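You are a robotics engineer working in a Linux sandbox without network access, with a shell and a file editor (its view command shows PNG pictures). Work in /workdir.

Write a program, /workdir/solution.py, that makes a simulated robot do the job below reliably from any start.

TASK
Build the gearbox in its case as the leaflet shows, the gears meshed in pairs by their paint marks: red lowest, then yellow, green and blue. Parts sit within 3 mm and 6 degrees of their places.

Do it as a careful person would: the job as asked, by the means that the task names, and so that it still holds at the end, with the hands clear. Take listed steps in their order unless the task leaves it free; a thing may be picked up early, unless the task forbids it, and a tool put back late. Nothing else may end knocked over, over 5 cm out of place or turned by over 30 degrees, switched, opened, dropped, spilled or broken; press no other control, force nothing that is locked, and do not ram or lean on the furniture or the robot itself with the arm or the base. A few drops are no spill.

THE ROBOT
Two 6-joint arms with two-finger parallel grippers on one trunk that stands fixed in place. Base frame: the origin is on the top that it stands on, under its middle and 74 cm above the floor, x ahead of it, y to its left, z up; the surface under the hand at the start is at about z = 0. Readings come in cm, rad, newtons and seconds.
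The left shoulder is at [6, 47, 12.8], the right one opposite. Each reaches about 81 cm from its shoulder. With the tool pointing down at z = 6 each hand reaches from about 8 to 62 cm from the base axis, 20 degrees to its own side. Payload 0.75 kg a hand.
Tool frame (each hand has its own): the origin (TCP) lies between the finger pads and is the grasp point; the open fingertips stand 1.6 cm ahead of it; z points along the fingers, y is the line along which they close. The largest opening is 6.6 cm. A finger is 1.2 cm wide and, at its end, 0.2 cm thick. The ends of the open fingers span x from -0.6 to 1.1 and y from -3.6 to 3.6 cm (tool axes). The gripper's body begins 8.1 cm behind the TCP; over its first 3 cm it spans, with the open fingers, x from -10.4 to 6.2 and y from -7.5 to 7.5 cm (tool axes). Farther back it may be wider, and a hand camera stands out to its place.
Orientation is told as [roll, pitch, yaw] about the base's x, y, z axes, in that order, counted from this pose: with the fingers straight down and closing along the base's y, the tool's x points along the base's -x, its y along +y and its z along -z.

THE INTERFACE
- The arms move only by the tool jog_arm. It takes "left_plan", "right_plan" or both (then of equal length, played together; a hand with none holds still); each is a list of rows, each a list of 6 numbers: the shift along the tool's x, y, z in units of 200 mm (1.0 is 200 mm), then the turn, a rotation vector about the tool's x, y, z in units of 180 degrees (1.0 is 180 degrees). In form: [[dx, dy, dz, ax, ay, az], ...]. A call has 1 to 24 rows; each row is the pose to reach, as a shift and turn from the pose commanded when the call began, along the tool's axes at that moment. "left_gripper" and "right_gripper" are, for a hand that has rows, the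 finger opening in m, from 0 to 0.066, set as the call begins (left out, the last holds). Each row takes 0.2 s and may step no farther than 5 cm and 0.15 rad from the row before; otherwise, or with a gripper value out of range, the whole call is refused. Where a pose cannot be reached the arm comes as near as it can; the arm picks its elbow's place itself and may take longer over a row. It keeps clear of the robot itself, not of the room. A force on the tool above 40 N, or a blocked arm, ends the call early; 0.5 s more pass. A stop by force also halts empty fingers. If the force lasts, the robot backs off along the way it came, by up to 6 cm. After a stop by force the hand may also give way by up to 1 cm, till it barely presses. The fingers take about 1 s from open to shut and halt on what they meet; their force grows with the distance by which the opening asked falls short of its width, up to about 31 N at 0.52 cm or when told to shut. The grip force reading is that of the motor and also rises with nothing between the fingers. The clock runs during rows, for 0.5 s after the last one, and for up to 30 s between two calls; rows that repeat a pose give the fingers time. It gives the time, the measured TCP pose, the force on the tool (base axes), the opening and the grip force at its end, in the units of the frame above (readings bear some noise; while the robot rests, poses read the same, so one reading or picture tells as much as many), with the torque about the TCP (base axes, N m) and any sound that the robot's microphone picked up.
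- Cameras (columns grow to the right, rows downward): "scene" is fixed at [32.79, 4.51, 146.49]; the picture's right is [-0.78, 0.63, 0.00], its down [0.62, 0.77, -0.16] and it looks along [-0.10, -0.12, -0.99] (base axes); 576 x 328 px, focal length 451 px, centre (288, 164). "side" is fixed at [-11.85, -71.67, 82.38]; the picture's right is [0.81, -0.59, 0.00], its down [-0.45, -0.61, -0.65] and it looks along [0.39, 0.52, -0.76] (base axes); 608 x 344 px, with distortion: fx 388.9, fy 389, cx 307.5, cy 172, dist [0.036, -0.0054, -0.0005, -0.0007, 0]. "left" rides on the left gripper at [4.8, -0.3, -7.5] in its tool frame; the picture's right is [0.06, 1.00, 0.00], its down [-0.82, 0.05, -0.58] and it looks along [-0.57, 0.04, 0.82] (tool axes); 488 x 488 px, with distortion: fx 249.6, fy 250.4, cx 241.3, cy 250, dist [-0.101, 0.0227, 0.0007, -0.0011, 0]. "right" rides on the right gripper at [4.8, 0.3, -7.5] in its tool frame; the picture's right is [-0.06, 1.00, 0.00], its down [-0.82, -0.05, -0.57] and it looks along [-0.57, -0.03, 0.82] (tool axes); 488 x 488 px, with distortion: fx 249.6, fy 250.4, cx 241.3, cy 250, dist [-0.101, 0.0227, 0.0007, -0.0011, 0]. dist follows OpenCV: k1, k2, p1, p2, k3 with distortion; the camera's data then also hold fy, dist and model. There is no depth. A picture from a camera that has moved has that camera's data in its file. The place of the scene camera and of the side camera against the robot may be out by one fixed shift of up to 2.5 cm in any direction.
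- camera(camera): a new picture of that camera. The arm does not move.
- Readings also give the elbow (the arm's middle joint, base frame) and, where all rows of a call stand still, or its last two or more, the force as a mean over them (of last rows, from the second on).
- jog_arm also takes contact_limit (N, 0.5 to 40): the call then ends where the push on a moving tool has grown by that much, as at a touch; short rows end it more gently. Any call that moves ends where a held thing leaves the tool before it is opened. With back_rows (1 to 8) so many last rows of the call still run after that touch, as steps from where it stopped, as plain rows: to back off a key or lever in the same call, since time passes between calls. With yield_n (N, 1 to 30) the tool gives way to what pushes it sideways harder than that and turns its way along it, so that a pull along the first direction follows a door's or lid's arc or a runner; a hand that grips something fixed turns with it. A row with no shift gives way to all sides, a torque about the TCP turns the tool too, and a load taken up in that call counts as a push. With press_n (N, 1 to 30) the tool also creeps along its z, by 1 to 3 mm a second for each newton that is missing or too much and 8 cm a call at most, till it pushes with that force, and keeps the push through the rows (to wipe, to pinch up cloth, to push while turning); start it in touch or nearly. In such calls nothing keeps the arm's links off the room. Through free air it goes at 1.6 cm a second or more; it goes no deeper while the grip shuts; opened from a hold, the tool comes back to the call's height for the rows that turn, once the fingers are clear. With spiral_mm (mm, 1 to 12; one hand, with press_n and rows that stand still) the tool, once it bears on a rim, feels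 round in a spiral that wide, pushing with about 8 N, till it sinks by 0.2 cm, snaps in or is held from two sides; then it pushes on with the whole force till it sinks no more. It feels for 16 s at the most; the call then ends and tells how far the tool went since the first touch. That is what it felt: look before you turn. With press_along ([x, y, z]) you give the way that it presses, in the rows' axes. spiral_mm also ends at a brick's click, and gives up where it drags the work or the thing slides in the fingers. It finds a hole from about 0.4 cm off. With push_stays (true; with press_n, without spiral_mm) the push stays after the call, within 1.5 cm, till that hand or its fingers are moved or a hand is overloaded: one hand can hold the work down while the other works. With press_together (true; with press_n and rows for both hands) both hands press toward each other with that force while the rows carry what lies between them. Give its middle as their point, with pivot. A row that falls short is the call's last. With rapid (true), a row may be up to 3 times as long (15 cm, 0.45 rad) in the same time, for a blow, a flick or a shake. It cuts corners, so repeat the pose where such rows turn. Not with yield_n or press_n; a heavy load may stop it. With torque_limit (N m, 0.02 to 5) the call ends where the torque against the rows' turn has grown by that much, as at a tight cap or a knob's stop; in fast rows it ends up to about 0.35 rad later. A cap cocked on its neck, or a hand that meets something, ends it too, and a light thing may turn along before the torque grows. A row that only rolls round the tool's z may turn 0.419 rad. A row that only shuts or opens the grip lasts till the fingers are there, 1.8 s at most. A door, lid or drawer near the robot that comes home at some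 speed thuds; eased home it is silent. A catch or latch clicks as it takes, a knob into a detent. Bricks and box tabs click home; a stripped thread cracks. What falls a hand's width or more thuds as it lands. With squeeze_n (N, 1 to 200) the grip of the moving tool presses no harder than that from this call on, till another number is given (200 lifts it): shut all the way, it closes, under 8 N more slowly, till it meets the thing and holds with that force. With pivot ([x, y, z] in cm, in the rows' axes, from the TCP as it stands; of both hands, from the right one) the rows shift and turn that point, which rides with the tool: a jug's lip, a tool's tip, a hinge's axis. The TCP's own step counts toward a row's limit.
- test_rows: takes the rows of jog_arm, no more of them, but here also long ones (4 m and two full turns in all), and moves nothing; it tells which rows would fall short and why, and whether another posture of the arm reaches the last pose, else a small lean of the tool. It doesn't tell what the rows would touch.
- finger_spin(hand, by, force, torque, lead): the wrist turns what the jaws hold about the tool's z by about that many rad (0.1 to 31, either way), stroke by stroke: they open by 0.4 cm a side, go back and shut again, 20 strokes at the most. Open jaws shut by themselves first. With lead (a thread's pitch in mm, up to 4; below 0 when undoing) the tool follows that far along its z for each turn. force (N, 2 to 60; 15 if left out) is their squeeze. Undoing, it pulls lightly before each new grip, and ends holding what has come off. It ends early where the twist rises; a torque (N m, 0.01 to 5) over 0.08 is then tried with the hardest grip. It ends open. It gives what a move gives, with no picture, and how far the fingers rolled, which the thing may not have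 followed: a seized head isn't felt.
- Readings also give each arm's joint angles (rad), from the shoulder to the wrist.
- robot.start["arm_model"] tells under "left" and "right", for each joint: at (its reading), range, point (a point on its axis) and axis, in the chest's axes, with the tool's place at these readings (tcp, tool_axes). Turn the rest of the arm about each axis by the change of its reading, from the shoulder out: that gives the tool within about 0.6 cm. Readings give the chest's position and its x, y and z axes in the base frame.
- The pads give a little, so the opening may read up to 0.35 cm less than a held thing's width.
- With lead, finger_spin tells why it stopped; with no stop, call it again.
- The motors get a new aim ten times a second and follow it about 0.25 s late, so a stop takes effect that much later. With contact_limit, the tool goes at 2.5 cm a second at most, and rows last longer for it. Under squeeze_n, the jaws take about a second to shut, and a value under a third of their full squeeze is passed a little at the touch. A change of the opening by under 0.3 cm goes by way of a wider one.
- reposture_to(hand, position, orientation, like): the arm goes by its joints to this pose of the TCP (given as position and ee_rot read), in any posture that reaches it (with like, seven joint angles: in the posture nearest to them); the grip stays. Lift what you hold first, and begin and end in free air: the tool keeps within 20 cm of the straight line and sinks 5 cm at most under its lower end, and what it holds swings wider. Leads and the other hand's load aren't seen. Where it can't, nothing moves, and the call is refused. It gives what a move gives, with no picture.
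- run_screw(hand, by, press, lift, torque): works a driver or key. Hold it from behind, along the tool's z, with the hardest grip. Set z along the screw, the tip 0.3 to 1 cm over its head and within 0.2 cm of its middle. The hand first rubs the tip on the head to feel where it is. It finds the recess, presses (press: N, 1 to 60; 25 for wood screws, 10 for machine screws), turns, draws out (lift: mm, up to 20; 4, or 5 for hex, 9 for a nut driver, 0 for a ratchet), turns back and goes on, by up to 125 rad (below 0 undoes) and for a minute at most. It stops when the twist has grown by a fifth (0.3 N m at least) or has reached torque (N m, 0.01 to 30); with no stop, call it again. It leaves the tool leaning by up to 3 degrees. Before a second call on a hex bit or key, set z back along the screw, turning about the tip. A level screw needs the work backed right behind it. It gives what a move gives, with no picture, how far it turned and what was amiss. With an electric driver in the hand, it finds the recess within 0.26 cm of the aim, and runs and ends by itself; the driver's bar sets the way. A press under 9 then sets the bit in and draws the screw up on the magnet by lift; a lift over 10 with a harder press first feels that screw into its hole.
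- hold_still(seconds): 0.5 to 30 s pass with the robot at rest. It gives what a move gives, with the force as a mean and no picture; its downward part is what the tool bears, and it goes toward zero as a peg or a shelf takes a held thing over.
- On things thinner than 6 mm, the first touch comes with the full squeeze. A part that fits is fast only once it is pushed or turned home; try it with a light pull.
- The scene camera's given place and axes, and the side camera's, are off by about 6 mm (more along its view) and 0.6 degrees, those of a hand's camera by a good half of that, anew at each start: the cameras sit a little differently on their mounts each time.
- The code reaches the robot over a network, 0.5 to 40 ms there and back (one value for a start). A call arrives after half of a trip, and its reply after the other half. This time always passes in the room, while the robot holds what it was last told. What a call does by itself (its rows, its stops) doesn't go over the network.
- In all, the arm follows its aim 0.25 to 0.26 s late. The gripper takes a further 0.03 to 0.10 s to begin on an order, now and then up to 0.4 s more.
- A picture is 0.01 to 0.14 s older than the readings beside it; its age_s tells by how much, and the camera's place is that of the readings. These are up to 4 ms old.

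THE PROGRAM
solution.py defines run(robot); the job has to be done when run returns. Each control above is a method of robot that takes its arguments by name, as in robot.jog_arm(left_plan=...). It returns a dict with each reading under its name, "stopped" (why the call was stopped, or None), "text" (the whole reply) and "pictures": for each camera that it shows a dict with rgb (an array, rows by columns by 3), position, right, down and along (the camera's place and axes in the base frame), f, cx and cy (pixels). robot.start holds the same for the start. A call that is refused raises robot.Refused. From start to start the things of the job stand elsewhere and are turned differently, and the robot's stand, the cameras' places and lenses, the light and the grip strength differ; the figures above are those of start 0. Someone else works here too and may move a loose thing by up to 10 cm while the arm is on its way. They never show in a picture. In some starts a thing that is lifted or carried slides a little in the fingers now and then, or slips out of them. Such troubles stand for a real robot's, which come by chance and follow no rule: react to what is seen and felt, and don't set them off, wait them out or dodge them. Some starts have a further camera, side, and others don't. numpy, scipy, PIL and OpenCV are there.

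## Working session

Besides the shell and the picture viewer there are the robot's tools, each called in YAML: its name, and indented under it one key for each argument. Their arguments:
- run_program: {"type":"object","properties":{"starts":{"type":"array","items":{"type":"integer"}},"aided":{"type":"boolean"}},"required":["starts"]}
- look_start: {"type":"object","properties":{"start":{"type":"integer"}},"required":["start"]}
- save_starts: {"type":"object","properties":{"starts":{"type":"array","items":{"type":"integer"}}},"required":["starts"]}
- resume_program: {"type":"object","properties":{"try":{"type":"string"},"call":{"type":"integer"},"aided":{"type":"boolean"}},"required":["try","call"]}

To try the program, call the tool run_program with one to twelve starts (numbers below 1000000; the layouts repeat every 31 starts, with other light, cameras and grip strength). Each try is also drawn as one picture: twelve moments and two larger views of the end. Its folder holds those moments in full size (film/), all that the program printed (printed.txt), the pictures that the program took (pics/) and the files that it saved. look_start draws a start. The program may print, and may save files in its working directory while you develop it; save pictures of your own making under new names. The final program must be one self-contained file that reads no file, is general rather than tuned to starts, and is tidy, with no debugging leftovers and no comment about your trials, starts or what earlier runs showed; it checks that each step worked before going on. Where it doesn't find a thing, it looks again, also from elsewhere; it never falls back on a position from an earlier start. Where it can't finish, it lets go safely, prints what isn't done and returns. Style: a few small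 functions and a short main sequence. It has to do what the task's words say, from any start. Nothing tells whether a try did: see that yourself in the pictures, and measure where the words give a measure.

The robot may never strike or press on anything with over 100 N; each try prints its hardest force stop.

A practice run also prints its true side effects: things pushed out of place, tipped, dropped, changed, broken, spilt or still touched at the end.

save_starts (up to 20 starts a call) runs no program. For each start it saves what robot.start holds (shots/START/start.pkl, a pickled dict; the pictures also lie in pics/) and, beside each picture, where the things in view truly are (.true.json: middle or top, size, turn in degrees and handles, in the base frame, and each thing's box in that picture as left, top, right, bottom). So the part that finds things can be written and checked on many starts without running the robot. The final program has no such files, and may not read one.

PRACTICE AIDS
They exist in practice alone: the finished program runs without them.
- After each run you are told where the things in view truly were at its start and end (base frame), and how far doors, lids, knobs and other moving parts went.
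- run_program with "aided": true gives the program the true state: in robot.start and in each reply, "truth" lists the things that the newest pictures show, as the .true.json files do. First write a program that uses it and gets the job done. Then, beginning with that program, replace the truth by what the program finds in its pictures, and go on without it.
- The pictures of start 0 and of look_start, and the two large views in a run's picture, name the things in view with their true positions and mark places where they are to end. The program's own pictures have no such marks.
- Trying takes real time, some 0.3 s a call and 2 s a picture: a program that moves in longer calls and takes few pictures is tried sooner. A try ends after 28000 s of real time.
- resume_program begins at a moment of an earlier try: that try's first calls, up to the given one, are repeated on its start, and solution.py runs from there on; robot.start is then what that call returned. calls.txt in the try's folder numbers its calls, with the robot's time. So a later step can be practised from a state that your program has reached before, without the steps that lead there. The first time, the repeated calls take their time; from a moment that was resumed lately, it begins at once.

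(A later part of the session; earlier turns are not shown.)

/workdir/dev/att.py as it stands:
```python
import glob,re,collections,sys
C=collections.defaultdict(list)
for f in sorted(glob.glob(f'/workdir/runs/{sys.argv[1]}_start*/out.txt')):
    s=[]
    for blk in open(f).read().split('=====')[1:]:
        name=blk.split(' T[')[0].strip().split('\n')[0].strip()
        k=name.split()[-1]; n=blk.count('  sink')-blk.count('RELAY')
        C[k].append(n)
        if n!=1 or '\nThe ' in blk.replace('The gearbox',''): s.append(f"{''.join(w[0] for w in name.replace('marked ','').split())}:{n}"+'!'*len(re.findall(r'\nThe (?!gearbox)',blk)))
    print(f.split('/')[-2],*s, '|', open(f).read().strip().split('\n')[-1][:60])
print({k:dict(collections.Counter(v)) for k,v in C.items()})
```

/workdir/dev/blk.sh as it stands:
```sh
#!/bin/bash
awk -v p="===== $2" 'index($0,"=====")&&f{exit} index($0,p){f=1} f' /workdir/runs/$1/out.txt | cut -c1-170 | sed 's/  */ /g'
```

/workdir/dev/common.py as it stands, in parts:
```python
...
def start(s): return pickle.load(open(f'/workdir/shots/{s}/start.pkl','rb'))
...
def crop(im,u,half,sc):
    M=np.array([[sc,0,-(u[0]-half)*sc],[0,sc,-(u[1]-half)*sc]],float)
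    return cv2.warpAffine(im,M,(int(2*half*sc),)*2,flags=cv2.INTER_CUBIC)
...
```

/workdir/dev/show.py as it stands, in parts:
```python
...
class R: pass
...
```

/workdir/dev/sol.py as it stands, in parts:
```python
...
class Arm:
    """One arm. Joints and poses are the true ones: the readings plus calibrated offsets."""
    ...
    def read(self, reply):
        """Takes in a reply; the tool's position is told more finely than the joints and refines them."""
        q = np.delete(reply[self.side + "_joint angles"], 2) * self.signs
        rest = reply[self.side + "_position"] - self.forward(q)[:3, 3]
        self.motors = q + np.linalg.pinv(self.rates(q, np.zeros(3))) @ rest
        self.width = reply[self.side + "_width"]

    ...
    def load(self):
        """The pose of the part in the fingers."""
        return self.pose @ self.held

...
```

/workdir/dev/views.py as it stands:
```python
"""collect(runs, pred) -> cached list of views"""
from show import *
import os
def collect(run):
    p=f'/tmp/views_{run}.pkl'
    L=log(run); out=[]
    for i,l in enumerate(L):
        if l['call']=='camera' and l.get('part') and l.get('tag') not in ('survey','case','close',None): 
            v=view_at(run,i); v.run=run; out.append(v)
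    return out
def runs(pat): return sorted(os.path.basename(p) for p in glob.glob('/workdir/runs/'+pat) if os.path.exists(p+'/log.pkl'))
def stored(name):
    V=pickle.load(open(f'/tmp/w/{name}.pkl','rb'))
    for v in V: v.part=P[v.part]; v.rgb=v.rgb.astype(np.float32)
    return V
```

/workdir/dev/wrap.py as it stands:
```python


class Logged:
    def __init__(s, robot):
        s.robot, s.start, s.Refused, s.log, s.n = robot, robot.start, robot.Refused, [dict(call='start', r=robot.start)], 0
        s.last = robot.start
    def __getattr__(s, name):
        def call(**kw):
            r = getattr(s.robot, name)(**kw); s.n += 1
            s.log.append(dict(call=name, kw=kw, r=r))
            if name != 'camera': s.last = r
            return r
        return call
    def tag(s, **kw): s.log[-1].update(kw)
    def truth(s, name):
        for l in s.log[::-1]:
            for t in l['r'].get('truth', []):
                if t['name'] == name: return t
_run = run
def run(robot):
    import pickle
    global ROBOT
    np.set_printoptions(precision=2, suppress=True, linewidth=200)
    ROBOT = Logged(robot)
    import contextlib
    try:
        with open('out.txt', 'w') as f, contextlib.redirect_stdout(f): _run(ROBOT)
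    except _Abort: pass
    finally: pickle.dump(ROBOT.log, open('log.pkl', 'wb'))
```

```bash
cd /workdir/dev; cp -r src /tmp/src_035; python3 att.py 035; grep -h "DONE lsw" ../runs/035_start{182,158}/out.txt; ./blk.sh 035_start178 "red marked output" | head -20;  ./blk.sh 035_start174 "small shaft washer" | head -70
```

```text
035_start155 sd:2 | The gearbox is built.
035_start158 lbb:4! | The gearbox is built.
035_start160 rig:1! | The gearbox is built.
035_start163 lbb:1! is:2 yog:1! | The gearbox is built.
035_start168 | The gearbox is built.
035_start169 | The gearbox is built.
035_start172 is:2! | The gearbox is built.
035_start174 yog:1! ssw:2!! | Stopped, as the small shaft washer could not be fitted. Not 
035_start175 | The gearbox is built.
035_start178 lbb:3 is:2 rog:0!!!! | The red marked output gear: the right arm was stopped (out o
035_start182 rig:7!! rog:1! gig:4 | The gearbox is built.
035_start183 ssw:3! | The gearbox is built.
{'bearing': {1: 22, 4: 1, 3: 1}, 'shaft': {1: 21, 2: 3}, 'gear': {1: 87, 0: 1, 7: 1, 4: 1}, 'washer': {1: 19, 2: 1, 3: 1}, 'drum': {2: 1, 1: 9}, 'plate': {1: 10}}
[883 1484s] DONE lsw T[32.2, -17.1, 12.1] tilt 0 z[12.0, 12.2]
[690 1152s] DONE lsw T[42.0, 7.8, 12.1] tilt 0 z[12.0, 12.2]
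[347 562s] ===== red marked output gear T[20.3, -34.6, 0.9] tilt 0 z[0.0, 1.7]
[347 562s] plan right lean 0.5 roll 2.1 cost 1.7 home
 see hover 0.06 [ 0.21 0.22 -0.06] 
The red marked output gear: it is no longer where it was.
[374 599s] find rog at [ 21.61 -34.62 0. ] 7 0.77 [ 11.77 -37.01 0.02] [0. 0. 1.] T[11.8, -36.7, 0.9] tilt 0 z[0.0, 1.7]
The red marked output gear: no hand can take it to its place.
[398 645s] find rog at [ 22.81 -32.28 0. ] 7 0.75 [ 11.76 -37.02 -0.08] [0. 0. 1.] T[11.8, -36.7, 0.9] tilt 0 z[0.0, 1.7]
The red marked output gear: no hand can take it to its place.
[422 690s] find rog at [ 27.12 -29.64 0. ] 7 0.65 [ 11.84 -37.07 0.03] [0. 0. 1.] T[11.8, -36.7, 0.9] tilt 0 z[0.0, 1.7]
[422 690s] plan right lean 0.5 roll 2.1 cost 16.9 home
 see hover 0.97 [ 0. 0.13 -0.05] 
The red marked output gear: the right arm was stopped (out of reach).
[580 979s] ===== small shaft washer T[31.5, 37.1, 1.5] tilt 0 z[1.4, 1.6]
[580 979s] plan left lean 0.2 roll -2.3 cost 2.1 home
 see hover 0.96 [-0.03 -0.16 -0.25] 
[587 991s] settle 3 [ 0.09 -0.08 0. ] T[31.5, 37.1, 1.5] tilt 0 z[1.4, 1.6]
 see hover 0.95 [-0.05 -0.01 0.1 ] 
[590 994s] settle 1 [-0.07 0.01 -0.04] T[31.5, 37.1, 1.5] tilt 0 z[1.4, 1.6]
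 see hover 0.95 [ 0.05 -0.02 0.02] 
[594 999s] closed 2.59 T[31.4, 36.9, 1.5] tilt 0 z[1.4, 1.6]
 see hover 0.93 [ 0.01 -0.11 0.1 ] 
 see hover 0.93 [ 0. -0.11 0.13] [-0.01 0.02 0. ]
 see hover 0.93 [ 0.02 -0.11 0.08] [ 0.01 -0.01 0. ]
 see hover 0.93 [ 0.03 -0.1 -0. ] 
 see fit 0.92 [-0.06 0.01 0.2 ] 
 see fit 0.92 [-0.06 0. 0.24] [-0.01 0.05 0. ]
 see fit 0.92 [-0.06 0. 0.23] [-0. 0.05 0. ]
 see fit 0.91 [0.02 0.01 0. ] 
[602 1013s] settle 3 [-0.01 -0.04 -0.08] T[31.9, 2.1, 16.2] tilt 0 z[16.1, 16.3]
[616 1042s] sink [3.72 3.47 3.38 3.25 2.97 2.82 2.7 2.59 2.42 2.39 2.35 2.34 2.28] T[31.9, 1.7, 14.6] tilt 52 z[13.4, 15.7]
 see fit 0.83 [ 0.3 0.04 -0.52] 
 see fit 0.85 [ 0.19 0.03 -0.11] [ 0.04 0.17 -0. ]
 see fit 0.9 [0.04 0.03 0. ] [-0.04 -0.9 -0.02]
 see fit 0.75 [ 0.15 0.02 -0. ] 
 see fit 0.86 [ 0.09 0. -0.13] 
 see fit 0.87 [ 0.11 -0.01 -0.18] [ 0.03 -0.02 0. ]
 see fit 0.87 [ 0.09 -0. -0.14] [ 0.03 -0.01 0. ]
 see fit 0.86 [ 0.01 -0.01 -0. ] 
[624 1052s] settle 3 [-0.08 -0.05 0.25] T[31.7, 1.7, 16.7] tilt 63 z[15.3, 18.0]
[646 1097s] sink [3.94 3.83 3.75 3.72 3.41 3.24 2.97 2.78 2.47 2.14 2.07 2.02 0.98 0.94 0.93 0.93 0.77 0.74 0.73 0.72 0.71] T[31.8, 1.6, 13.3] tilt 89 z[11.7, 14.9]
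 see fit 0.01 [0.3 0.04 0. ] 
The small shaft washer: it is not to be seen in its place.
[673 1131s] find ssw at [32.17 2.83 0. ] 7 0.07 [32.95 3. 12. ] [0. 0. 1.] T[31.8, 1.5, 13.3] tilt 90 z[11.7, 14.9]
[695 1176s] find ssw at [33.66 0.54 4. ] 7 0.05 [32.54 3.02 12. ] [0. 0. 1.] T[31.8, 1.5, 13.3] tilt 90 z[11.7, 14.9]
[776 1303s] find ssw at [16.25 -8.75 2. ] 7 0.00 T[31.8, 1.5, 13.3] tilt 90 z[11.7, 14.9]
[800 1348s] find ssw at [56. 31. 2.] 7 0.00 T[31.8, 1.5, 13.3] tilt 90 z[11.7, 14.9]
[822 1392s] find ssw at [ 53.75 -22.25 2. ] 7 0.44 [ 68.7 -12.96 9.71] [ 0.02 -0.15 0.99] T[31.8, 1.5, 13.3] tilt 90 z[11.7, 14.9]
[837 1436s] find ssw at [ 68.7 -12.96 9.71] 4 0.00 T[31.8, 1.5, 13.3] tilt 90 z[11.7, 14.9]
[861 1481s] find ssw at [71. 52.75 2. ] 7 0.00 T[31.8, 1.5, 13.3] tilt 90 z[11.7, 14.9]
[861 1481s] stock; off: [('ssw', None)]
[884 1514s] find ssw at [66.57 54.39 0. ] 7 0.00 T[31.8, 1.5, 13.3] tilt 90 z[11.7, 14.9]
[907 1550s] find ssw at [33.66 0.54 4. ] 7 0.41 [ 18.1 -11.08 -0.92] [-0.81 -0.58 -0.04] T[31.8, 1.5, 13.3] tilt 90 z[11.7, 14.9]
[929 1594s] find ssw at [ 18.1 -11.08 -0.92] 7 0.47 [ 19.36 -10.28 1.76] [ 0.81 -0.1 0.58] T[31.8, 1.5, 13.3] tilt 90 z[11.7, 14.9]
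[929 1594s] plan right lean 0.6 roll 2.3 cost 5.6 home
 see hover 0.69 [ 0.46 0.08 -1.29] 
[935 1618s] settle 2 [ 0.15 -0.02 0.07] T[31.8, 1.5, 13.3] tilt 90 z[11.7, 14.9]
 see hover 0.33 [-0.54 0.05 -0.08] 
The small shaft washer: it is no longer where it was.
[960 1654s] find ssw at [ 19.76 -10.62 0. ] 7 0.00 T[31.8, 1.5, 13.3] tilt 90 z[11.7, 14.9]
[984 1705s] find ssw at [33.66 0.54 4. ] 7 0.07 [32.55 3.04 12. ] [0. 0. 1.] T[31.8, 1.5, 13.3] tilt 90 z[11.7, 14.9]
[1065 1835s] find ssw at [15.5 -8.75 2. ] 7 0.00 T[31.8, 1.5, 13.3] tilt 90 z[11.7, 14.9]
[1089 1881s] find ssw at [56. 31. 2.] 7 0.00 T[31.8, 1.5, 13.3] tilt 90 z[11.7, 14.9]
[1112 1925s] find ssw at [44.75 4. 2. ] 7 0.14 [32.86 2.78 12. ] [0. 0. 1.] T[31.8, 1.5, 13.3] tilt 90 z[11.7, 14.9]
[1134 1968s] find ssw at [34.25 12.25 2. ] 7 0.00 [32.85 2.67 12. ] [0. 0. 1.] T[31.8, 1.5, 13.3] tilt 90 z[11.7, 14.9]
[1134 1968s] stock; off: [('ssw', None)]
[1156 2012s] find ssw at [34.47 10.82 0. ] 7 0.02 [32.97 2.83 12. ] [0. 0. 1.] T[31.8, 1.5, 13.3] tilt 90 z[11.7, 14.9]
[1179 2055s] find ssw at [33.66 0.54 4. ] 7 0.05 [32.53 3.03 12. ] [0. 0. 1.] T[31.8, 1.5, 13.3] tilt 90 z[11.7, 14.9]
[1261 2183s] find ssw at [ 18.95 -10.51 1.4 ] 7 0.00 T[31.8, 1.5, 13.3] tilt 90 z[11.7, 14.9]
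[1283 2229s] find ssw at [15.5 -8.75 2. ] 7 0.00 T[31.8, 1.5, 13.3] tilt 90 z[11.7, 14.9]
[1307 2279s] find ssw at [56. 31. 2.] 7 0.00 T[31.8, 1.5, 13.3] tilt 90 z[11.7, 14.9]
[1329 2323s] find ssw at [ 33.5 -11. 2. ] 7 0.10 [32.44 3.28 12. ] [0. 0. 1.] T[31.8, 1.5, 13.3] tilt 90 z[11.7, 14.9]
[1355 2387s] find ssw at [71. 30.25 2. ] 7 0.00 T[31.8, 1.5, 13.3] tilt 90 z[11.7, 14.9]
[1355 2387s] stock; off: [('ssw', None)]
Stopped, as the small shaft washer could not be fitted. Not built in: small shaft washer, large shaft washer, selector drum, bearing plate
```

```bash
cd /workdir/dev; cat > /tmp/t3.py <<'E'
from views import *
np.set_printoptions(precision=2,suppress=True,linewidth=200)
L=log('035_start178'); r=R(); r.start=L[0]['r']; a=S.Arm(r,'right'); print(a.shoulder)
for i in range(422,len(L)):
    l=L[i]
    if l['call']=='jog_arm': a.read(l['r']); print(i,len(l['kw']['right_plan']),l['r']['right_position'],a.motors,l['r']['text'][:700] if 'reach' in l['r']['text'] else '')
print(a.pose)
print(r.start['arm_model']['right']['range'])
E
PYTHONPATH=$PYTHONPATH:. python3 /tmp/t3.py; python3 -c "
from PIL import Image
im=Image.open('/workdir/runs/035_start178/film.png'); im.crop((0,600,1280,1000)).save('/workdir/pics/b.png')"; ./blk.sh 035_start182 "red marked input" | grep -v "see"; ./blk.sh 035_start182 "green marked input" | grep -v "see"
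```

```text
[  6.01 -47.01  12.79]
423 23 [11.64, -34.91, 7.28] [ 1.02 -0.26  2.48  0.08  1.37  0.01] 
424 1 [11.64, -34.92, 7.28] [ 1.02 -0.26  2.48  0.08  1.37  0.01] 
426 3 [11.68, -34.93, 4.14] [ 1.02 -0.18  2.54  0.08  1.23  0.02] 
427 8 [11.64, -35.23, 3.69] [ 1.01 -0.16  2.55  0.08  1.21  0.01] 
428 8 [11.2, -34.95, 3.62] [ 1.04 -0.15  2.54  0.09  1.22  0.03] clock: 709.9
left_position: [31.06, 45.08, 24.27]
left_ee_rot: [0.049, 0.002, -0.061]
left_wrist_force: [1.0, 0.2, -0.1]
left_torque: [0.03, 0.0, -0.03]
left_width: 4.21
left_finger_force: 0.0
left_joint angles: [0.115, -0.353, 0.0, 1.883, -0.049, 1.616, 0.051]
left_elbow: [1.31, 47.52, 43.02]
right_position: [11.2, -34.95, 3.62]
right_ee_rot: [0.053, 0.466, 0.967]
right_wrist_force: [1.4, -0.3, 0.8]
right_torque: [0.07, -0.03, 0.11]
right_width: 6.55
right_finger_force: 0.1
right_joint angles: [1.037, -0.15, 0.0, 2.539, 0.089, 1.215, 0.031]
right_elbow: [6.71, -45.81, 43.4]
right hand out of reach, approached as far as the arm can: row 3 (row 3: the arm would meet the robot's body; short by
[[ -0.51  -0.81  -0.3   11.2 ]
 [ -0.74   0.59  -0.34 -34.95]
 [  0.45   0.05  -0.89   3.62]
 [  0.     0.     0.     1.  ]]
[[-3.05433, 3.05433], [-1.81514, 1.22173], [0.0, 0.0], [0.03491, 3.10669], [-3.05433, 3.05433], [-1.8326, 2.19911], [-3.05433, 3.05433]]
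[235 364s] ===== red marked input gear T[30.5, 0.1, 0.9] tilt 0 z[0.0, 1.7]
[235 364s] plan left lean -0.7 roll 0.5 cost 3.5 home
[242 379s] settle 2 [-0.03 -0.13 0.09] T[30.5, 0.1, 0.9] tilt 0 z[0.0, 1.7]
[245 382s] settle 1 [-0.09 0.01 0.06] T[30.5, 0.1, 0.9] tilt 0 z[0.0, 1.7]
[247 383s] closed 3.44 T[30.5, 0.1, 0.9] tilt 0 z[0.0, 1.7]
The red marked input gear: it is not in the fingers as it should be.
[272 415s] find rig at [30.42 0.75 0. ] 7 0.84 [28.93 0.93 0.02] [0. 0. 1.] T[28.7, 1.0, 0.9] tilt 0 z[0.0, 1.7]
[272 415s] plan right lean -0.3 roll 2.6 cost 3.1 home
[278 450s] settle 1 [ 0.12 0.19 -0.06] T[28.7, 1.0, 0.9] tilt 0 z[0.0, 1.7]
[284 459s] settle 4 [0.08 0.01 0.12] T[28.7, 1.0, 0.9] tilt 0 z[0.0, 1.7]
[286 460s] closed 3.44 T[28.7, 1.0, 0.9] tilt 0 z[0.0, 1.7]
[293 471s] settle 2 [-0.01 -0.04 -0.19] T[31.9, -12.6, 16.7] tilt 0 z[15.9, 17.6]
[312 510s] sink [10.32 9.92 9.37 8.97 7.99 7.27 6.24 5.19 4.23 3.44 2.43 1.55 0.72 0.52 0.52 0.52 0.5 0.5 ] T[32.0, -12.8, 6.6] tilt 1 z[5.7, 7.5]
[318 517s] settle 1 [-0.07 0.02 -0.13] T[31.8, -12.6, 16.8] tilt 0 z[15.9, 17.7]
[337 556s] sink [10.3 10.11 9.56 9.22 8.87 7.85 6.93 5.92 4.85 4.1 3.18 2.33 1.4 0.55 0.52 0.51 0.5 0.52] T[32.0, -12.8, 6.6] tilt 1 z[5.7, 7.5]
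[343 563s] settle 1 [0.11 0.02 0.05] T[32.0, -12.7, 17.0] tilt 0 z[16.1, 17.9]
[362 602s] sink [10.41 10.18 9.82 9.38 9.04 8.11 7.1 6.21 5.25 4.15 3.31 2.34 1.51 0.63 0.53 0.52 0.52 0.49] T[32.0, -12.8, 6.6] tilt 2 z[5.6, 7.5]
[368 610s] settle 1 [-0.04 0.04 -0.04] T[32.0, -12.4, 16.9] tilt 0 z[16.1, 17.8]
[388 651s] sink [10.57 10.1 9.81 9.81 9.79 8.68 7.61 6.8 5.72 4.8 3.69 2.9 2. 1.12 0.51 0.51 0.53 0.52 0.51] T[32.0, -12.8, 6.6] tilt 1 z[5.7, 7.
[394 658s] settle 1 [ 0.04 -0.01 0.23] T[31.7, -12.8, 17.1] tilt 1 z[16.2, 18.0]
[413 697s] sink [10.53 10.34 9.98 9.39 8.42 7.44 6.58 5.71 4.78 3.94 2.95 2.1 1.24 0.64 0.64 0.63 0.64 0.64] T[32.0, -12.9, 6.6] tilt 1 z[5.7, 7.5]
The red marked input gear: it does not go home.
[416 700s] closed 3.44 T[32.0, -12.8, 16.5] tilt 1 z[15.6, 17.4]
[420 708s] settle 1 [-0.09 -0.1 0.04] T[18.0, -6.5, 1.8] tilt 2 z[0.9, 2.7]
[425 717s] sink [1.95 1.61 1.25 1.21] T[18.1, -6.2, 0.9] tilt 1 z[0.0, 1.8]
[427 719s] plan right lean -0.4 roll 2.5 cost 2.6 home
[432 726s] settle 1 [ 0.09 -0.07 0.21] T[18.1, -6.2, 0.9] tilt 0 z[0.0, 1.7]
[436 732s] settle 2 [-0.03 0.05 0.07] T[18.1, -6.2, 0.9] tilt 0 z[0.0, 1.7]
[438 733s] closed 3.44 T[18.1, -6.3, 0.9] tilt 0 z[0.0, 1.7]
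[445 745s] settle 2 [ 0.01 0.09 -0.01] T[31.9, -12.5, 16.9] tilt 0 z[16.0, 17.7]
[461 778s] sink [10.43 9.87 9.47 9.09 8.23 7.34 6.3 5.51 4.27 3.53 2.6 1.59 0.61 0.06 0.05] T[31.9, -12.8, 6.1] tilt 1 z[5.2, 7.0]
[464 782s] DONE rig T[32.0, -12.8, 6.1] tilt 0 z[5.2, 6.9]
[615 1030s] ===== green marked input gear T[32.9, 14.8, 0.9] tilt 0 z[0.0, 1.7]
[615 1030s] plan right lean -0.5 roll -1.1 cost 1.8 home
[621 1041s] settle 1 [-0.06 -0.07 0.01] T[32.9, 14.8, 0.9] tilt 0 z[0.0, 1.7]
[624 1044s] settle 1 [-0.02 -0.01 0.09] T[32.9, 14.8, 0.9] tilt 0 z[0.0, 1.7]
[626 1045s] closed 4.66 T[33.0, 14.8, 0.9] tilt 0 z[0.0, 1.7]
[633 1057s] settle 2 [ 0.08 -0.05 0.11] T[32.1, -13.3, 17.1] tilt 0 z[16.3, 18.0]
[642 1075s] sink [7.21 6.84 6.45 6.33 6.32 6.34 6.32 6.31] T[32.2, -13.2, 15.9] tilt 3 z[14.9, 16.9]
[648 1080s] settle 1 [-0.04 -0.09 -0.21] T[32.0, -13.3, 16.9] tilt 0 z[16.0, 17.7]
[656 1096s] sink [7.18 6.66 6.45 6.31 6.3 6.29 6.31] T[32.1, -13.1, 15.9] tilt 2 z[14.9, 16.8]
[662 1101s] settle 1 [ 0.04 -0.01 0.23] T[32.1, -13.3, 17.2] tilt 0 z[16.4, 18.1]
[671 1119s] sink [7.25 6.84 6.48 6.32 6.34 6.34 6.35 6.33] T[32.2, -13.2, 15.9] tilt 3 z[14.9, 16.8]
[677 1124s] settle 1 [-0. 0.07 -0.17] T[32.2, -13.0, 16.8] tilt 0 z[16.0, 17.7]
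[692 1154s] sink [ 7.08 6.59 6.32 6.34 6.32 5.27 4.46 3.66 2.82 2.03 1.27 0.52 -0.06 -0.07] T[32.0, -12.9, 9.5] tilt 1 z[8.6, 10.4]
[695 1158s] DONE gig T[32.0, -12.9, 9.5] tilt 0 z[8.6, 10.3]
```

```bash
cd /workdir/dev; ./blk.sh 035_start182 "green marked input" | head -24; grep -B1 -E "  sink" ../runs/035_start182/out.txt | grep settle | sed 's/  */ /g' | cut -c1-75 | tail -12;  grep plan ../runs/035_start182/out.txt | tail -10; python3 - <<'E'
import pickle,numpy as np
np.set_printoptions(precision=3,suppress=True)
L=pickle.load(open('/workdir/runs/035_start182/log.pkl','rb'))
s=[l['state'] for l in L if 'begin' in l][0]; print(s['case'][:2,3],[(a['offsets'],a['mount_error']) for a in s['arms']])
E
```

```text
[615 1030s] ===== green marked input gear T[32.9, 14.8, 0.9] tilt 0 z[0.0, 1.7]
[615 1030s] plan right lean -0.5 roll -1.1 cost 1.8 home
 see hover 0.96 [ 0.55 -0.48 0.18] 
[621 1041s] settle 1 [-0.06 -0.07 0.01] T[32.9, 14.8, 0.9] tilt 0 z[0.0, 1.7]
 see hover 0.96 [0.01 0.06 0.01] 
[624 1044s] settle 1 [-0.02 -0.01 0.09] T[32.9, 14.8, 0.9] tilt 0 z[0.0, 1.7]
 see hover 0.95 [0.04 0.01 0.03] 
[626 1045s] closed 4.66 T[33.0, 14.8, 0.9] tilt 0 z[0.0, 1.7]
 see hover 0.94 [ 0.06 0.02 -0.01] 
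 see hover 0.95 [ 0.09 0.02 -0.03] [-0.02 -0. -0. ]
 see hover 0.95 [-0.01 0.03 0.03] [-0.02 0.01 0. ]
 see fit 0.93 [ 0.07 0.01 -0.05] 
 see fit 0.93 [-0.06 0.02 0.02] [-0.01 0.02 -0. ]
 see fit 0.93 [-0.03 0.02 0.01] [-0.01 0.02 -0. ]
[633 1057s] settle 2 [ 0.08 -0.05 0.11] T[32.1, -13.3, 17.1] tilt 0 z[16.3, 18.0]
[642 1075s] sink [7.21 6.84 6.45 6.33 6.32 6.34 6.32 6.31] T[32.2, -13.2, 15.9] tilt 3 z[14.9, 16.9]
 see fit 0.92 [ 0. -0. -0.] 
 see fit 0.93 [-0.1 0.01 0.04] [-0.01 0.01 -0. ]
 see fit 0.93 [-0.08 0.01 0.04] [-0.01 0.01 -0. ]
 see fit 0.93 [ 0.01 -0. -0. ] 
 see fit 0.93 [-0.11 0.01 0.06] [-0.01 0.02 0. ]
 see fit 0.93 [-0.1 0.01 0.05] [-0.01 0.01 0. ]
[648 1080s] settle 1 [-0.04 -0.09 -0.21] T[32.0, -13.3, 16.9] tilt 0 z[16.0, 17.7]
[656 1096s] sink [7.18 6.66 6.45 6.31 6.3 6.29 6.31] T[32.1, -13.1, 15.9] tilt 2 z[14.9, 16.8]
[598 998s] settle 2 [0.07 0.04 0.03] T[32.0, -12.6, 17.0] tilt 0 z[16.1, 17
[633 1057s] settle 2 [ 0.08 -0.05 0.11] T[32.1, -13.3, 17.1] tilt 0 z[16.3,
[648 1080s] settle 1 [-0.04 -0.09 -0.21] T[32.0, -13.3, 16.9] tilt 0 z[16.0
[662 1101s] settle 1 [ 0.04 -0.01 0.23] T[32.1, -13.3, 17.2] tilt 0 z[16.4,
[677 1124s] settle 1 [-0. 0.07 -0.17] T[32.2, -13.0, 16.8] tilt 0 z[16.0, 1
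[716 1193s] settle 3 [ 0.08 -0.06 -0.06] T[32.2, -17.4, 15.8] tilt 0 z[14.9
[752 1253s] settle 2 [-0.06 -0.02 -0.1 ] T[32.0, -17.3, 15.7] tilt 0 z[14.8
[786 1308s] settle 3 [0.02 0.07 0.15] T[32.1, -13.1, 17.2] tilt 0 z[16.3, 1
[829 1385s] settle 2 [-0.06 -0.05 -0.27] T[32.0, -12.7, 15.9] tilt 1 z[15.8
[866 1453s] settle 3 [-0.07 -0. -0.02] T[32.0, -17.2, 15.0] tilt 1 z[14.8, 
[904 1518s] settle 3 [-0.03 0.01 0.13] T[37.6, -14.1, 11.0] tilt 1 z[5.9, 1
[942 1587s] settle 3 [ 0.04 -0.1 -0.02] T[34.6, -15.0, 16.4] tilt 1 z[15.9,
[542 910s] plan right lean -0.1 roll -0.8 cost 0.8 home
[578 968s] plan right lean -0.3 roll 2.6 cost 1.5 home
[615 1030s] plan right lean -0.5 roll -1.1 cost 1.8 home
[695 1158s] plan right lean -0.3 roll -1.0 cost 1.3 home
[733 1224s] plan right lean -0.1 roll -0.8 cost 1.8 home
[765 1275s] plan right lean -0.5 roll -1.1 cost 1.4 home
[806 1346s] plan left lean 0.6 roll 2.7 cost 5.1 home
[845 1414s] plan right lean 0.1 roll -0.7 cost 1.9 home
[883 1484s] plan right lean -0.2 roll -2.4 cost 0.6 home
[917 1540s] plan right lean -0.2 roll 2.1 cost 2.4 home
[ 32.35  -15.044] [(array([ 0.017,  0.003, -0.006, -0.038,  0.008,  0.015]), array([ 0.003, -0.518, -0.116, -0.001,  0.001,  0.001])), (array([-0.037, -0.006, -0.   ,  0.08 ,  0.007, -0.069]), array([ 0.195, -0.378,  0.207, -0.009,  0.001, -0.001]))]
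```

View /workdir/pics/b.png

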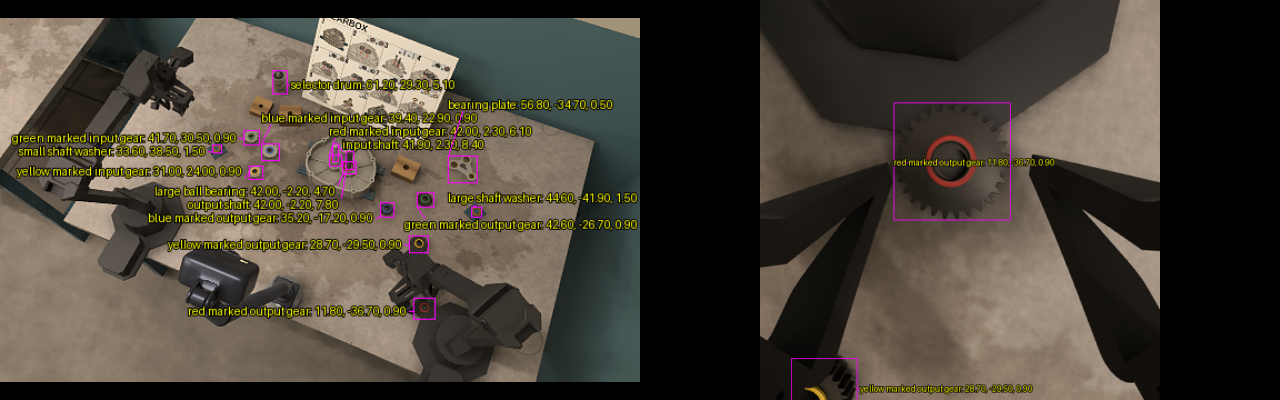

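```bash
cd /workdir/dev; for r in 172 163 178; do ./blk.sh 035_start$r "input shaft" | grep -v "see hover" | tail -n +2 | grep -v "settle.*z\[0.4"; done; ./blk.sh 035_start183 "small shaft w" | grep -v "see hover" | head -40
```

```text
[204 329s] plan left lean -0.1 roll 0.3 cost 0.1 home
[219 350s] closed 1.42 T[38.1, 21.3, 7.0] tilt 0 z[0.4, 13.6]
The input shaft: it is not in the fingers as it should be.
[222 352s] closed 1.42 T[37.6, 21.6, 8.4] tilt 0 z[1.8, 15.0]
[228 363s] settle 3 [-0.03 -0.01 0.08] T[18.9, 23.9, 6.6] tilt 4 z[0.0, 13.3]
[235 377s] sink [ 1.86 1.46 1.15 0.65 0.2 -0.64] T[18.9, 23.8, 6.6] tilt 4 z[0.0, 13.3]
[237 380s] plan left lean -0.1 roll 0.3 cost 0.1 home
[244 390s] settle 3 [ 0.01 0.11 -0. ] T[19.1, 23.5, 6.6] tilt 0 z[0.0, 13.2]
[247 393s] settle 1 [-0.03 -0.01 -0.03] T[19.1, 23.5, 6.6] tilt 0 z[0.0, 13.2]
[250 396s] settle 1 [-0.12 -0.05 0.01] T[19.1, 23.5, 6.6] tilt 0 z[0.0, 13.2]
[252 398s] closed 1.42 T[19.0, 23.5, 6.6] tilt 1 z[0.0, 13.2]
 see fit 0.82 [-0. 0.01 -0. ] 
 see plumb 0.76 [ 0. 0.01 -0.01] [ 0. -0. 0.]
[261 408s] settle 2 [ 0.01 0.04 -0.38] T[27.0, 7.1, 12.5] tilt 0 z[5.9, 19.1]
[271 428s] sink [3.91 3.55 3.18 2.8 2.48 1.69 0.92 0.04 0.04] T[27.0, 7.2, 8.4] tilt 0 z[1.8, 15.0]
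 see fit 0.69 [-0.05 0.09 0. ] 
[274 431s] DONE is T[27.0, 7.2, 8.4] tilt 0 z[1.8, 15.0]
[248 388s] plan left lean -0.5 roll 0.2 cost 0.4 home
[260 406s] closed 1.41 T[50.9, 11.4, 7.0] tilt 0 z[0.4, 13.6]
 see fit 0.86 [ 0. -0. 0.01] 
 see plumb 0.73 [-0. -0.02 -0.01] [-0.01 0.02 -0. ]
[270 420s] settle 3 [ 0.06 0.08 -0.16] T[42.2, 2.1, 12.7] tilt 3 z[6.1, 19.4]
[278 435s] sink [4. 3.54 3.39 3.39 3.4 3.39 3.36] T[42.2, 1.9, 11.8] tilt 4 z[5.1, 18.4]
 see fit 0.83 [-0. 0.01 -0.02] 
 see fit 0.82 [-0. 0.02 -0. ] 
 see plumb 0.76 [0. 0. 0.06] [-0. -0.06 -0. ]
[289 447s] settle 4 [ 0.07 0.04 -0.08] T[42.1, 2.2, 12.8] tilt 1 z[6.2, 19.4]
[299 467s] sink [4.04 3.56 3.43 3.12 2.7 1.82 0.83 0.11 0.01] T[41.9, 2.2, 8.4] tilt 1 z[1.8, 15.0]
 see fit 0.71 [0.05 0.06 0. ] 
[302 470s] DONE is T[42.0, 2.2, 8.4] tilt 0 z[1.8, 15.0]
[256 414s] plan left lean -0.5 roll 0.2 cost 0.4 home
[268 432s] closed 1.44 T[53.7, 21.9, 7.0] tilt 1 z[0.4, 13.6]
 see fit 0.91 [ 0. -0. 0.] 
 see plumb 0.77 [-0. -0.03 -0.03] [-0.01 0.04 0. ]
[278 446s] settle 3 [-0.03 0.06 -0.18] T[42.1, 2.1, 12.8] tilt 2 z[6.1, 19.4]
[286 462s] sink [3.99 3.48 3.51 3.38 3.36 3.35 3.36] T[42.2, 1.7, 11.8] tilt 6 z[5.1, 18.5]
 see fit 0.68 [-0. -0.01 -0.04] 
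 see fit 0.72 [ 0. -0.03 0.03] 
 see plumb 0.76 [-0. -0. 0.05] [-0.01 -0.09 -0. ]
[294 469s] settle 1 [0.06 0.02 0.07] T[42.0, 2.3, 13.0] tilt 1 z[6.3, 19.6]
[305 491s] sink [4.34 4.01 3.47 3.41 3.16 2.72 1.81 0.84 0.04 0.03] T[41.9, 2.2, 8.4] tilt 1 z[1.8, 15.0]
 see fit 0.74 [0.17 0.02 0. ] 
[308 494s] DONE is T[42.0, 2.2, 8.4] tilt 0 z[1.8, 15.0]
[531 858s] ===== small shaft washer T[34.5, 16.2, 1.5] tilt 0 z[1.4, 1.6]
[531 858s] plan left lean 0.6 roll 2.7 cost 4.9 home
[538 874s] settle 1 [ 0.11 -0.19 -0.08] T[34.5, 16.2, 1.5] tilt 0 z[1.4, 1.6]
[541 877s] settle 1 [ 0.03 0.03 -0.07] T[34.5, 16.2, 1.5] tilt 0 z[1.4, 1.6]
[544 880s] closed 2.6 T[34.5, 16.2, 1.5] tilt 0 z[1.4, 1.6]
 see fit 0.97 [ 0.04 -0. 0.14] 
 see fit 0.97 [ 0.04 -0.01 0.13] [ 0. 0.05 -0. ]
 see fit 0.97 [ 0.04 -0. 0.13] [-0.01 0.06 0. ]
 see fit 0.96 [ 0.02 0. -0. ] 
[553 896s] settle 4 [-0.09 -0.01 0.13] T[31.9, -12.8, 16.4] tilt 2 z[16.3, 16.6]
[567 925s] sink [4.73 4.02 3.89 3.61 3.64 3.16 3.17 3.09 2.84 2.84 2.95 3.07 2.97] T[32.0, -12.6, 15.0] tilt 8 z[14.7, 15.3]
 see fit 0.91 [ 0.04 -0.01 0.36] 
 see fit 0.9 [ 0.02 -0.03 0.23] [0. 0.01 0. ]
 see fit 0.91 [ 0.07 -0.02 0.32] [0.02 0.25 0. ]
 see fit 0.89 [ 0.01 -0.02 -0. ] 
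 see fit 0.9 [0.03 0.01 0.38] 
 see fit 0.9 [0.04 0.01 0.3 ] [0. 0.15 0. ]
 see fit 0.91 [0.05 0. 0.32] [0. 0.21 0. ]
 see fit 0.88 [ 0.01 0. -0. ] 
The small shaft washer: the left hand does not reach.
[572 928s] closed 2.6 T[31.9, -12.5, 19.0] tilt 8 z[18.7, 19.3]
[577 938s] settle 2 [ 0.14 -0.02 0.16] T[29.2, 5.0, 1.2] tilt 4 z[0.9, 1.4]
[585 953s] sink [2.14 1.95 1.74 1.5 1.4 1.39 1.37] T[29.1, 4.7, 0.3] tilt 3 z[0.1, 0.5]
[587 956s] plan right lean 0.1 roll 2.4 cost 1.4 home
[595 976s] settle 2 [-0.02 0.05 0.09] T[29.1, 4.8, 0.1] tilt 0 z[0.0, 0.2]
[600 983s] settle 3 [-0.11 0.06 -0.01] T[29.1, 4.8, 0.1] tilt 0 z[0.0, 0.2]
[605 991s] closed 2.55 T[29.0, 4.8, 0.1] tilt 0 z[0.0, 0.2]
 see fit 0.9 [ 0.02 -0. -0.04] 
 see fit 0.9 [ 0. -0. -0.01] [-0.01 0.02 0. ]
 see fit 0.9 [-0.06 0. 0.13] [-0.01 0.09 0. ]
 see fit 0.9 [-0. -0. -0.] 
[612 1002s] settle 2 [0.03 0.05 0.13] T[32.1, -12.8, 16.4] tilt 0 z[16.2, 16.5]
[624 1026s] sink [ 3.85 3.65 3.34 3.35 3.02 2.94 2.62 1.8 0.91 -0. -0.07] T[32.1, -12.7, 12.1] tilt 0 z[12.0, 12.2]
 see fit 0.53 [-0.04 0.1 0. ] 
[627 1028s] DONE ssw T[32.1, -12.8, 12.1] tilt 0 z[12.0, 12.2]
```

```bash
cd /workdir/dev; cat resume.py x_lost.py;  ./blk.sh 035_start158 "large ball" | grep -v "see"| tail -n +2; ./blk.sh 035_start155 "selector" | grep -v "see hover"| tail -n +2; python3 x34.py 034 035 | grep -v "GO -> 0"
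```

```text
def restore(robot, key=None):
    import pickle
    D = pickle.load(open('/workdir/dev/states.pkl', 'rb'))
    key = key or min(D, key=lambda k: norm(np.r_[D[k]['left'], D[k]['right']] - np.r_[robot.start['left_position'], robot.start['right_position']]) + 0.001 * abs(D[k]['clock'] - robot.start['clock']))
    d, now = D[key], robot.start; print('resuming', key, d['part'])
    robot.start = d['start']; bench = Bench(robot); robot.start = now; s = d['state']
    for arm, k in zip(bench.arms, s['arms']):
        arm.offsets, arm.mount_error, arm.white, arm.sag, arm.aim = k['offsets'], k['mount_error'], k['white'], k['sag'], k['aim']; arm.read(now)
    P = {p.name: p for p in PARTS + EMPTY_BLOCKS}
    bench.case = s['case']; bench.fixtures += [wall(s['case']), *columns(s['case'], CASE_SOLIDS), tent(s['leaflet'])]; _S.update(leaflet=s['leaflet'], bench=bench)
    bench.places = {P[k]: v for k, v in s['places'].items()}; bench.holders = {P[k]: v for k, v in s['holders'].items()}; bench.built = [P[k] for k in s['built']]
    return bench, P[d['part']]


def run(robot):
    if 'left_position' not in robot.start: robot.start = robot.hold_still(seconds=0.5)
    bench, part = restore(robot, KEY); _S['part'] = part
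    bench.busy = min(bench.arms, key=lambda arm: norm((arm.pose - bench.case)[:2, 3]))
    for arm in bench.arms: arm.aim = arm.motors if arm is bench.busy else arm.inverse(post(arm, 0.1, 26, 24)) - arm.offsets + arm.sag
    back_off(bench, part)
    try: install(bench, part)
    except Trouble as t: print(t)
KEY = ('030_start56', 449)
[133 215s] plan right lean -0.6 roll -0.7 cost 2.3 home
[139 228s] settle 1 [ 0.09 -0.11 0.05] T[45.1, -18.2, 0.6] tilt 0 z[0.0, 1.1]
[146 239s] settle 5 [-0.14 -0.12 -0.16] T[45.1, -18.2, 0.6] tilt 0 z[0.0, 1.1]
[148 240s] closed 3.89 T[45.0, -18.2, 0.6] tilt 0 z[0.0, 1.1]
[155 252s] settle 2 [-0.05 -0.05 -0.08] T[42.0, 7.8, 6.3] tilt 1 z[5.7, 6.8]
[167 276s] sink [1.07 1.17 0.8 0.68 0.54 0.33 0.33 0.33 0.33 0.35 0.34] T[42.1, 7.8, 5.1] tilt 9 z[4.1, 6.1]
[180 292s] settle 2 [-0.01 0.01 0.07] T[42.0, 7.8, 6.4] tilt 1 z[5.8, 7.0]
[193 319s] sink [1.11 1.16 1.02 0.79 0.58 0.51 0.47 0.47 0.47 0.44 0.47 0.46] T[42.1, 7.9, 5.2] tilt 7 z[4.3, 6.0]
The large ball bearing: it cannot be put there as it is held.
[202 328s] closed 3.89 T[41.8, 7.5, 5.6] tilt 11 z[4.6, 6.6]
[207 340s] settle 2 [-0.04 -0.09 -0.21] T[20.2, 6.1, 1.5] tilt 0 z[1.0, 2.1]
[215 355s] sink [1.8 1.73 1.48 1.23 1.03 0.89 0.9 ] T[20.2, 6.5, 0.6] tilt 0 z[0.0, 1.1]
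[217 358s] plan left lean -0.1 roll 0.8 cost 1.2 home
[223 371s] settle 1 [ 0.08 -0. 0.31] T[20.2, 6.5, 0.6] tilt 0 z[0.0, 1.1]
[227 376s] settle 2 [-0.07 -0. -0.04] T[20.2, 6.5, 0.6] tilt 0 z[0.0, 1.1]
[229 378s] closed 3.89 T[20.1, 6.5, 0.6] tilt 0 z[0.0, 1.1]
[236 390s] settle 2 [-0. -0.05 -0.02] T[42.0, 7.7, 6.3] tilt 0 z[5.7, 6.9]
[246 410s] sink [1.27 1.13 0.95 0.81 0.57 0.27 0.11 0.01 0.03] T[42.0, 7.8, 4.7] tilt 0 z[4.1, 5.2]
[250 412s] DONE lbb T[42.0, 7.8, 4.7] tilt 0 z[4.1, 5.2]
[607 1004s] plan right lean -0.4 roll -1.9 cost 1.3 home
[612 1011s] settle 1 [-0.05 -0.06 -0. ] T[32.7, 9.6, 5.1] tilt 0 z[0.0, 10.2]
[617 1020s] settle 3 [-0.01 0.02 -0.04] T[32.7, 9.6, 5.1] tilt 0 z[0.0, 10.2]
[619 1021s] closed 3.71 T[32.7, 9.6, 5.1] tilt 0 z[0.0, 10.2]
 see fit 0.7 [ 0.04 0.01 -0.03] [-0. -0. -0.06]
 see fit 0.71 [ 0.04 0.01 -0.03] [-0. 0. -0.08]
 see fit 0.71 [ 0.05 0.01 -0.04] [-0. 0.01 -0.08]
 see fit 0.61 [-0.02 0.07 0. ] 
[629 1041s] settle 3 [0.06 0.03 0.08] T[37.8, -9.1, 11.1] tilt 0 z[5.9, 16.2]
[638 1059s] sink [2. 1.61 1.63 1.5 1.5 1.49 1.49 1.48] T[37.9, -9.1, 9.8] tilt 5 z[4.6, 15.0]
 see fit 0.49 [ 0.31 -0.02 -0.02] [-0. -0.02 -0.84]
 see fit 0.72 [ 0.11 -0. 0.04] [ 0. 0.08 -0.02]
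 see fit 0.72 [0.1 0. 0.05] [-0. 0.09 0.02]
 see fit 0.72 [ 0. 0.01 -0. ] [0.01 0. 0.12]
 see fit 0.72 [ 0.01 0.01 -0. ] [0.01 0. 0.1 ]
 see fit 0.72 [ 0.02 0. -0.01] [0.01 0. 0.1 ]
 see fit 0.7 [ 0.01 -0. -0. ] [-0. 0. -0.02]
 see fit 0.7 [ 0. -0.01 0. ] [-0. 0. -0.02]
 see fit 0.7 [ 0.02 -0.01 -0.01] [-0. 0. -0.01]
 see fit 0.63 [-0.04 -0. 0. ] 
[646 1069s] settle 1 [ 0.03 -0.08 -0.14] T[37.8, -9.1, 10.8] tilt 0 z[5.7, 15.9]
[654 1085s] sink [ 2.12 1.75 1.46 1.03 0.63 -0.05 -0.06] T[37.7, -9.1, 8.2] tilt 1 z[3.1, 13.4]
 see fit 0.68 [-0.04 -0.03 0.01] [0. 0. 0.1]
 see fit 0.68 [-0.04 -0.01 0.01] [ 0. -0.01 0.03]
 see fit 0.68 [-0.07 -0.02 0.02] [ 0. -0.01 0.12]
 see fit 0.79 [0.03 0.18 0. ] 
[658 1089s] DONE sd T[37.6, -9.2, 8.2] tilt 0 z[3.1, 13.3]
34 31 238 l lean -0.4 bel [-0.02  0.08  0.56] [-0.03 -0.24] true [0.  0.  0.4] 15 
34 34 202 l lean -0.1 bel [-0.01 -0.02  0.47] [-0.07 -0.18] true [0.  0.  0.3] 12 
35 58 173 l lean -0.6 bel [ 0.03 -0.06  0.54] [-0.05 -0.18] true [0.  0.  0.4] 12 
35 58 199 l lean -0.5 bel [ 0.02 -0.03  0.49] [-0.05 -0.2 ] true [ 0.  -0.1  0.4] 12 
35 63 116 s lean 0.3 bel [0.04 0.25 3.76] [ 0. -0.] true [0.  0.2 3.8] 0 
35 63 209 l lean -0.2 bel [ 0.09 -0.09  0.07] [-0.01 -0.  ] true [0. 0. 0.] 179 GO -> 180
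35 75 117 s lean -0.5 bel [0.12 0.04 2.63] [-0.01  0.03] true [0.2 0.1 2.6] 2 
35 78 170 l lean -0.3 bel [-0.07 -0.04  0.51] [-0.02 -0.18] true [0.  0.  0.4] 11 
35 78 196 l lean -0.2 bel [-0.03 -0.08  0.44] [-0.05 -0.13] true [0.  0.  0.4] 9 
```

```bash
cd /workdir/dev; ls; wc -l src/*.py; cat build.sh; cat ed.py
```

```text
att.py
blk.sh
build.sh
cache.py
cal_005.pkl
calls.py
cases.pkl
chk1.py
chk2.py
chk3.py
common.py
cover.py
d1.py
d2.py
det.py
dith.py
dry.py
ed.py
errfit.py
evalfind.py
fake.py
feas.py
jf2.py
jf3.py
jfit.py
kin.py
lay.py
lib0.py
lib1.py
meas.py
mont.py
offcal.py
offl.py
resume.py
sfm.py
sfm_005.pkl
show.py
slide.py
sol.py
spy.py
src
states.pkl
states.py
store.py
surveys.py
t.py
t2.py
tagged.py
tr.py
views.py
wrap.py
x1.py
x10.py
x11.py
x12.py
x13.py
x14.py
x15.py
x16.py
x17.py
x18.py
x19.py
x2.py
x20.py
x21.py
x22.py
x23.py
x24.py
x25.py
x26.py
x27.py
x28.py
x29.py
x3.py
x30.py
x31.py
x32.py
x33.py
x34.py
x35.py
x36.py
x37.py
x38.py
x39.py
x4.py
x40.py
x5.py
x6.py
x7.py
x8.py
x9.py
x_base.py
x_cal.py
x_dither.py
x_fit.py
x_lost.py
x_sink.py
x_survey.py
  108 src/10_geometry.py
  142 src/20_arm.py
  132 src/30_view.py
   83 src/40_case.py
  146 src/45_faces.py
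  197 src/50_parts.py
  139 src/60_plan.py
  211 src/70_bench.py
  266 src/80_work.py
 1424 total
#!/bin/bash
# build.sh [experiment.py]: library (+ experiment) + logging wrapper -> solution.py; library alone -> dev/sol.py
cd /workdir/dev; cat src/*.py > sol.py; cat sol.py $@ wrap.py > ../solution.py; python3 -c "import ast;ast.parse(open('/workdir/solution.py').read())"
def sub(f,old,new,count=1):
    p='/workdir/dev/'+f if '/' in f or not f[0].isdigit() else [x for x in __import__('glob').glob(f'/workdir/dev/src/{f}*')][0]
    s=open(p).read(); assert old in s,(f,old); open(p,'w').write(s.replace(old,new,count))
def span(f,a,b,new):
    p='/workdir/dev/'+f if '/' in f or not f[0].isdigit() else [x for x in __import__('glob').glob(f'/workdir/dev/src/{f}*')][0]
    s=open(p).read(); i=s.index(a); j=s.index(b,i) if b else len(s); open(p,'w').write(s[:i]+new+s[j:])
```

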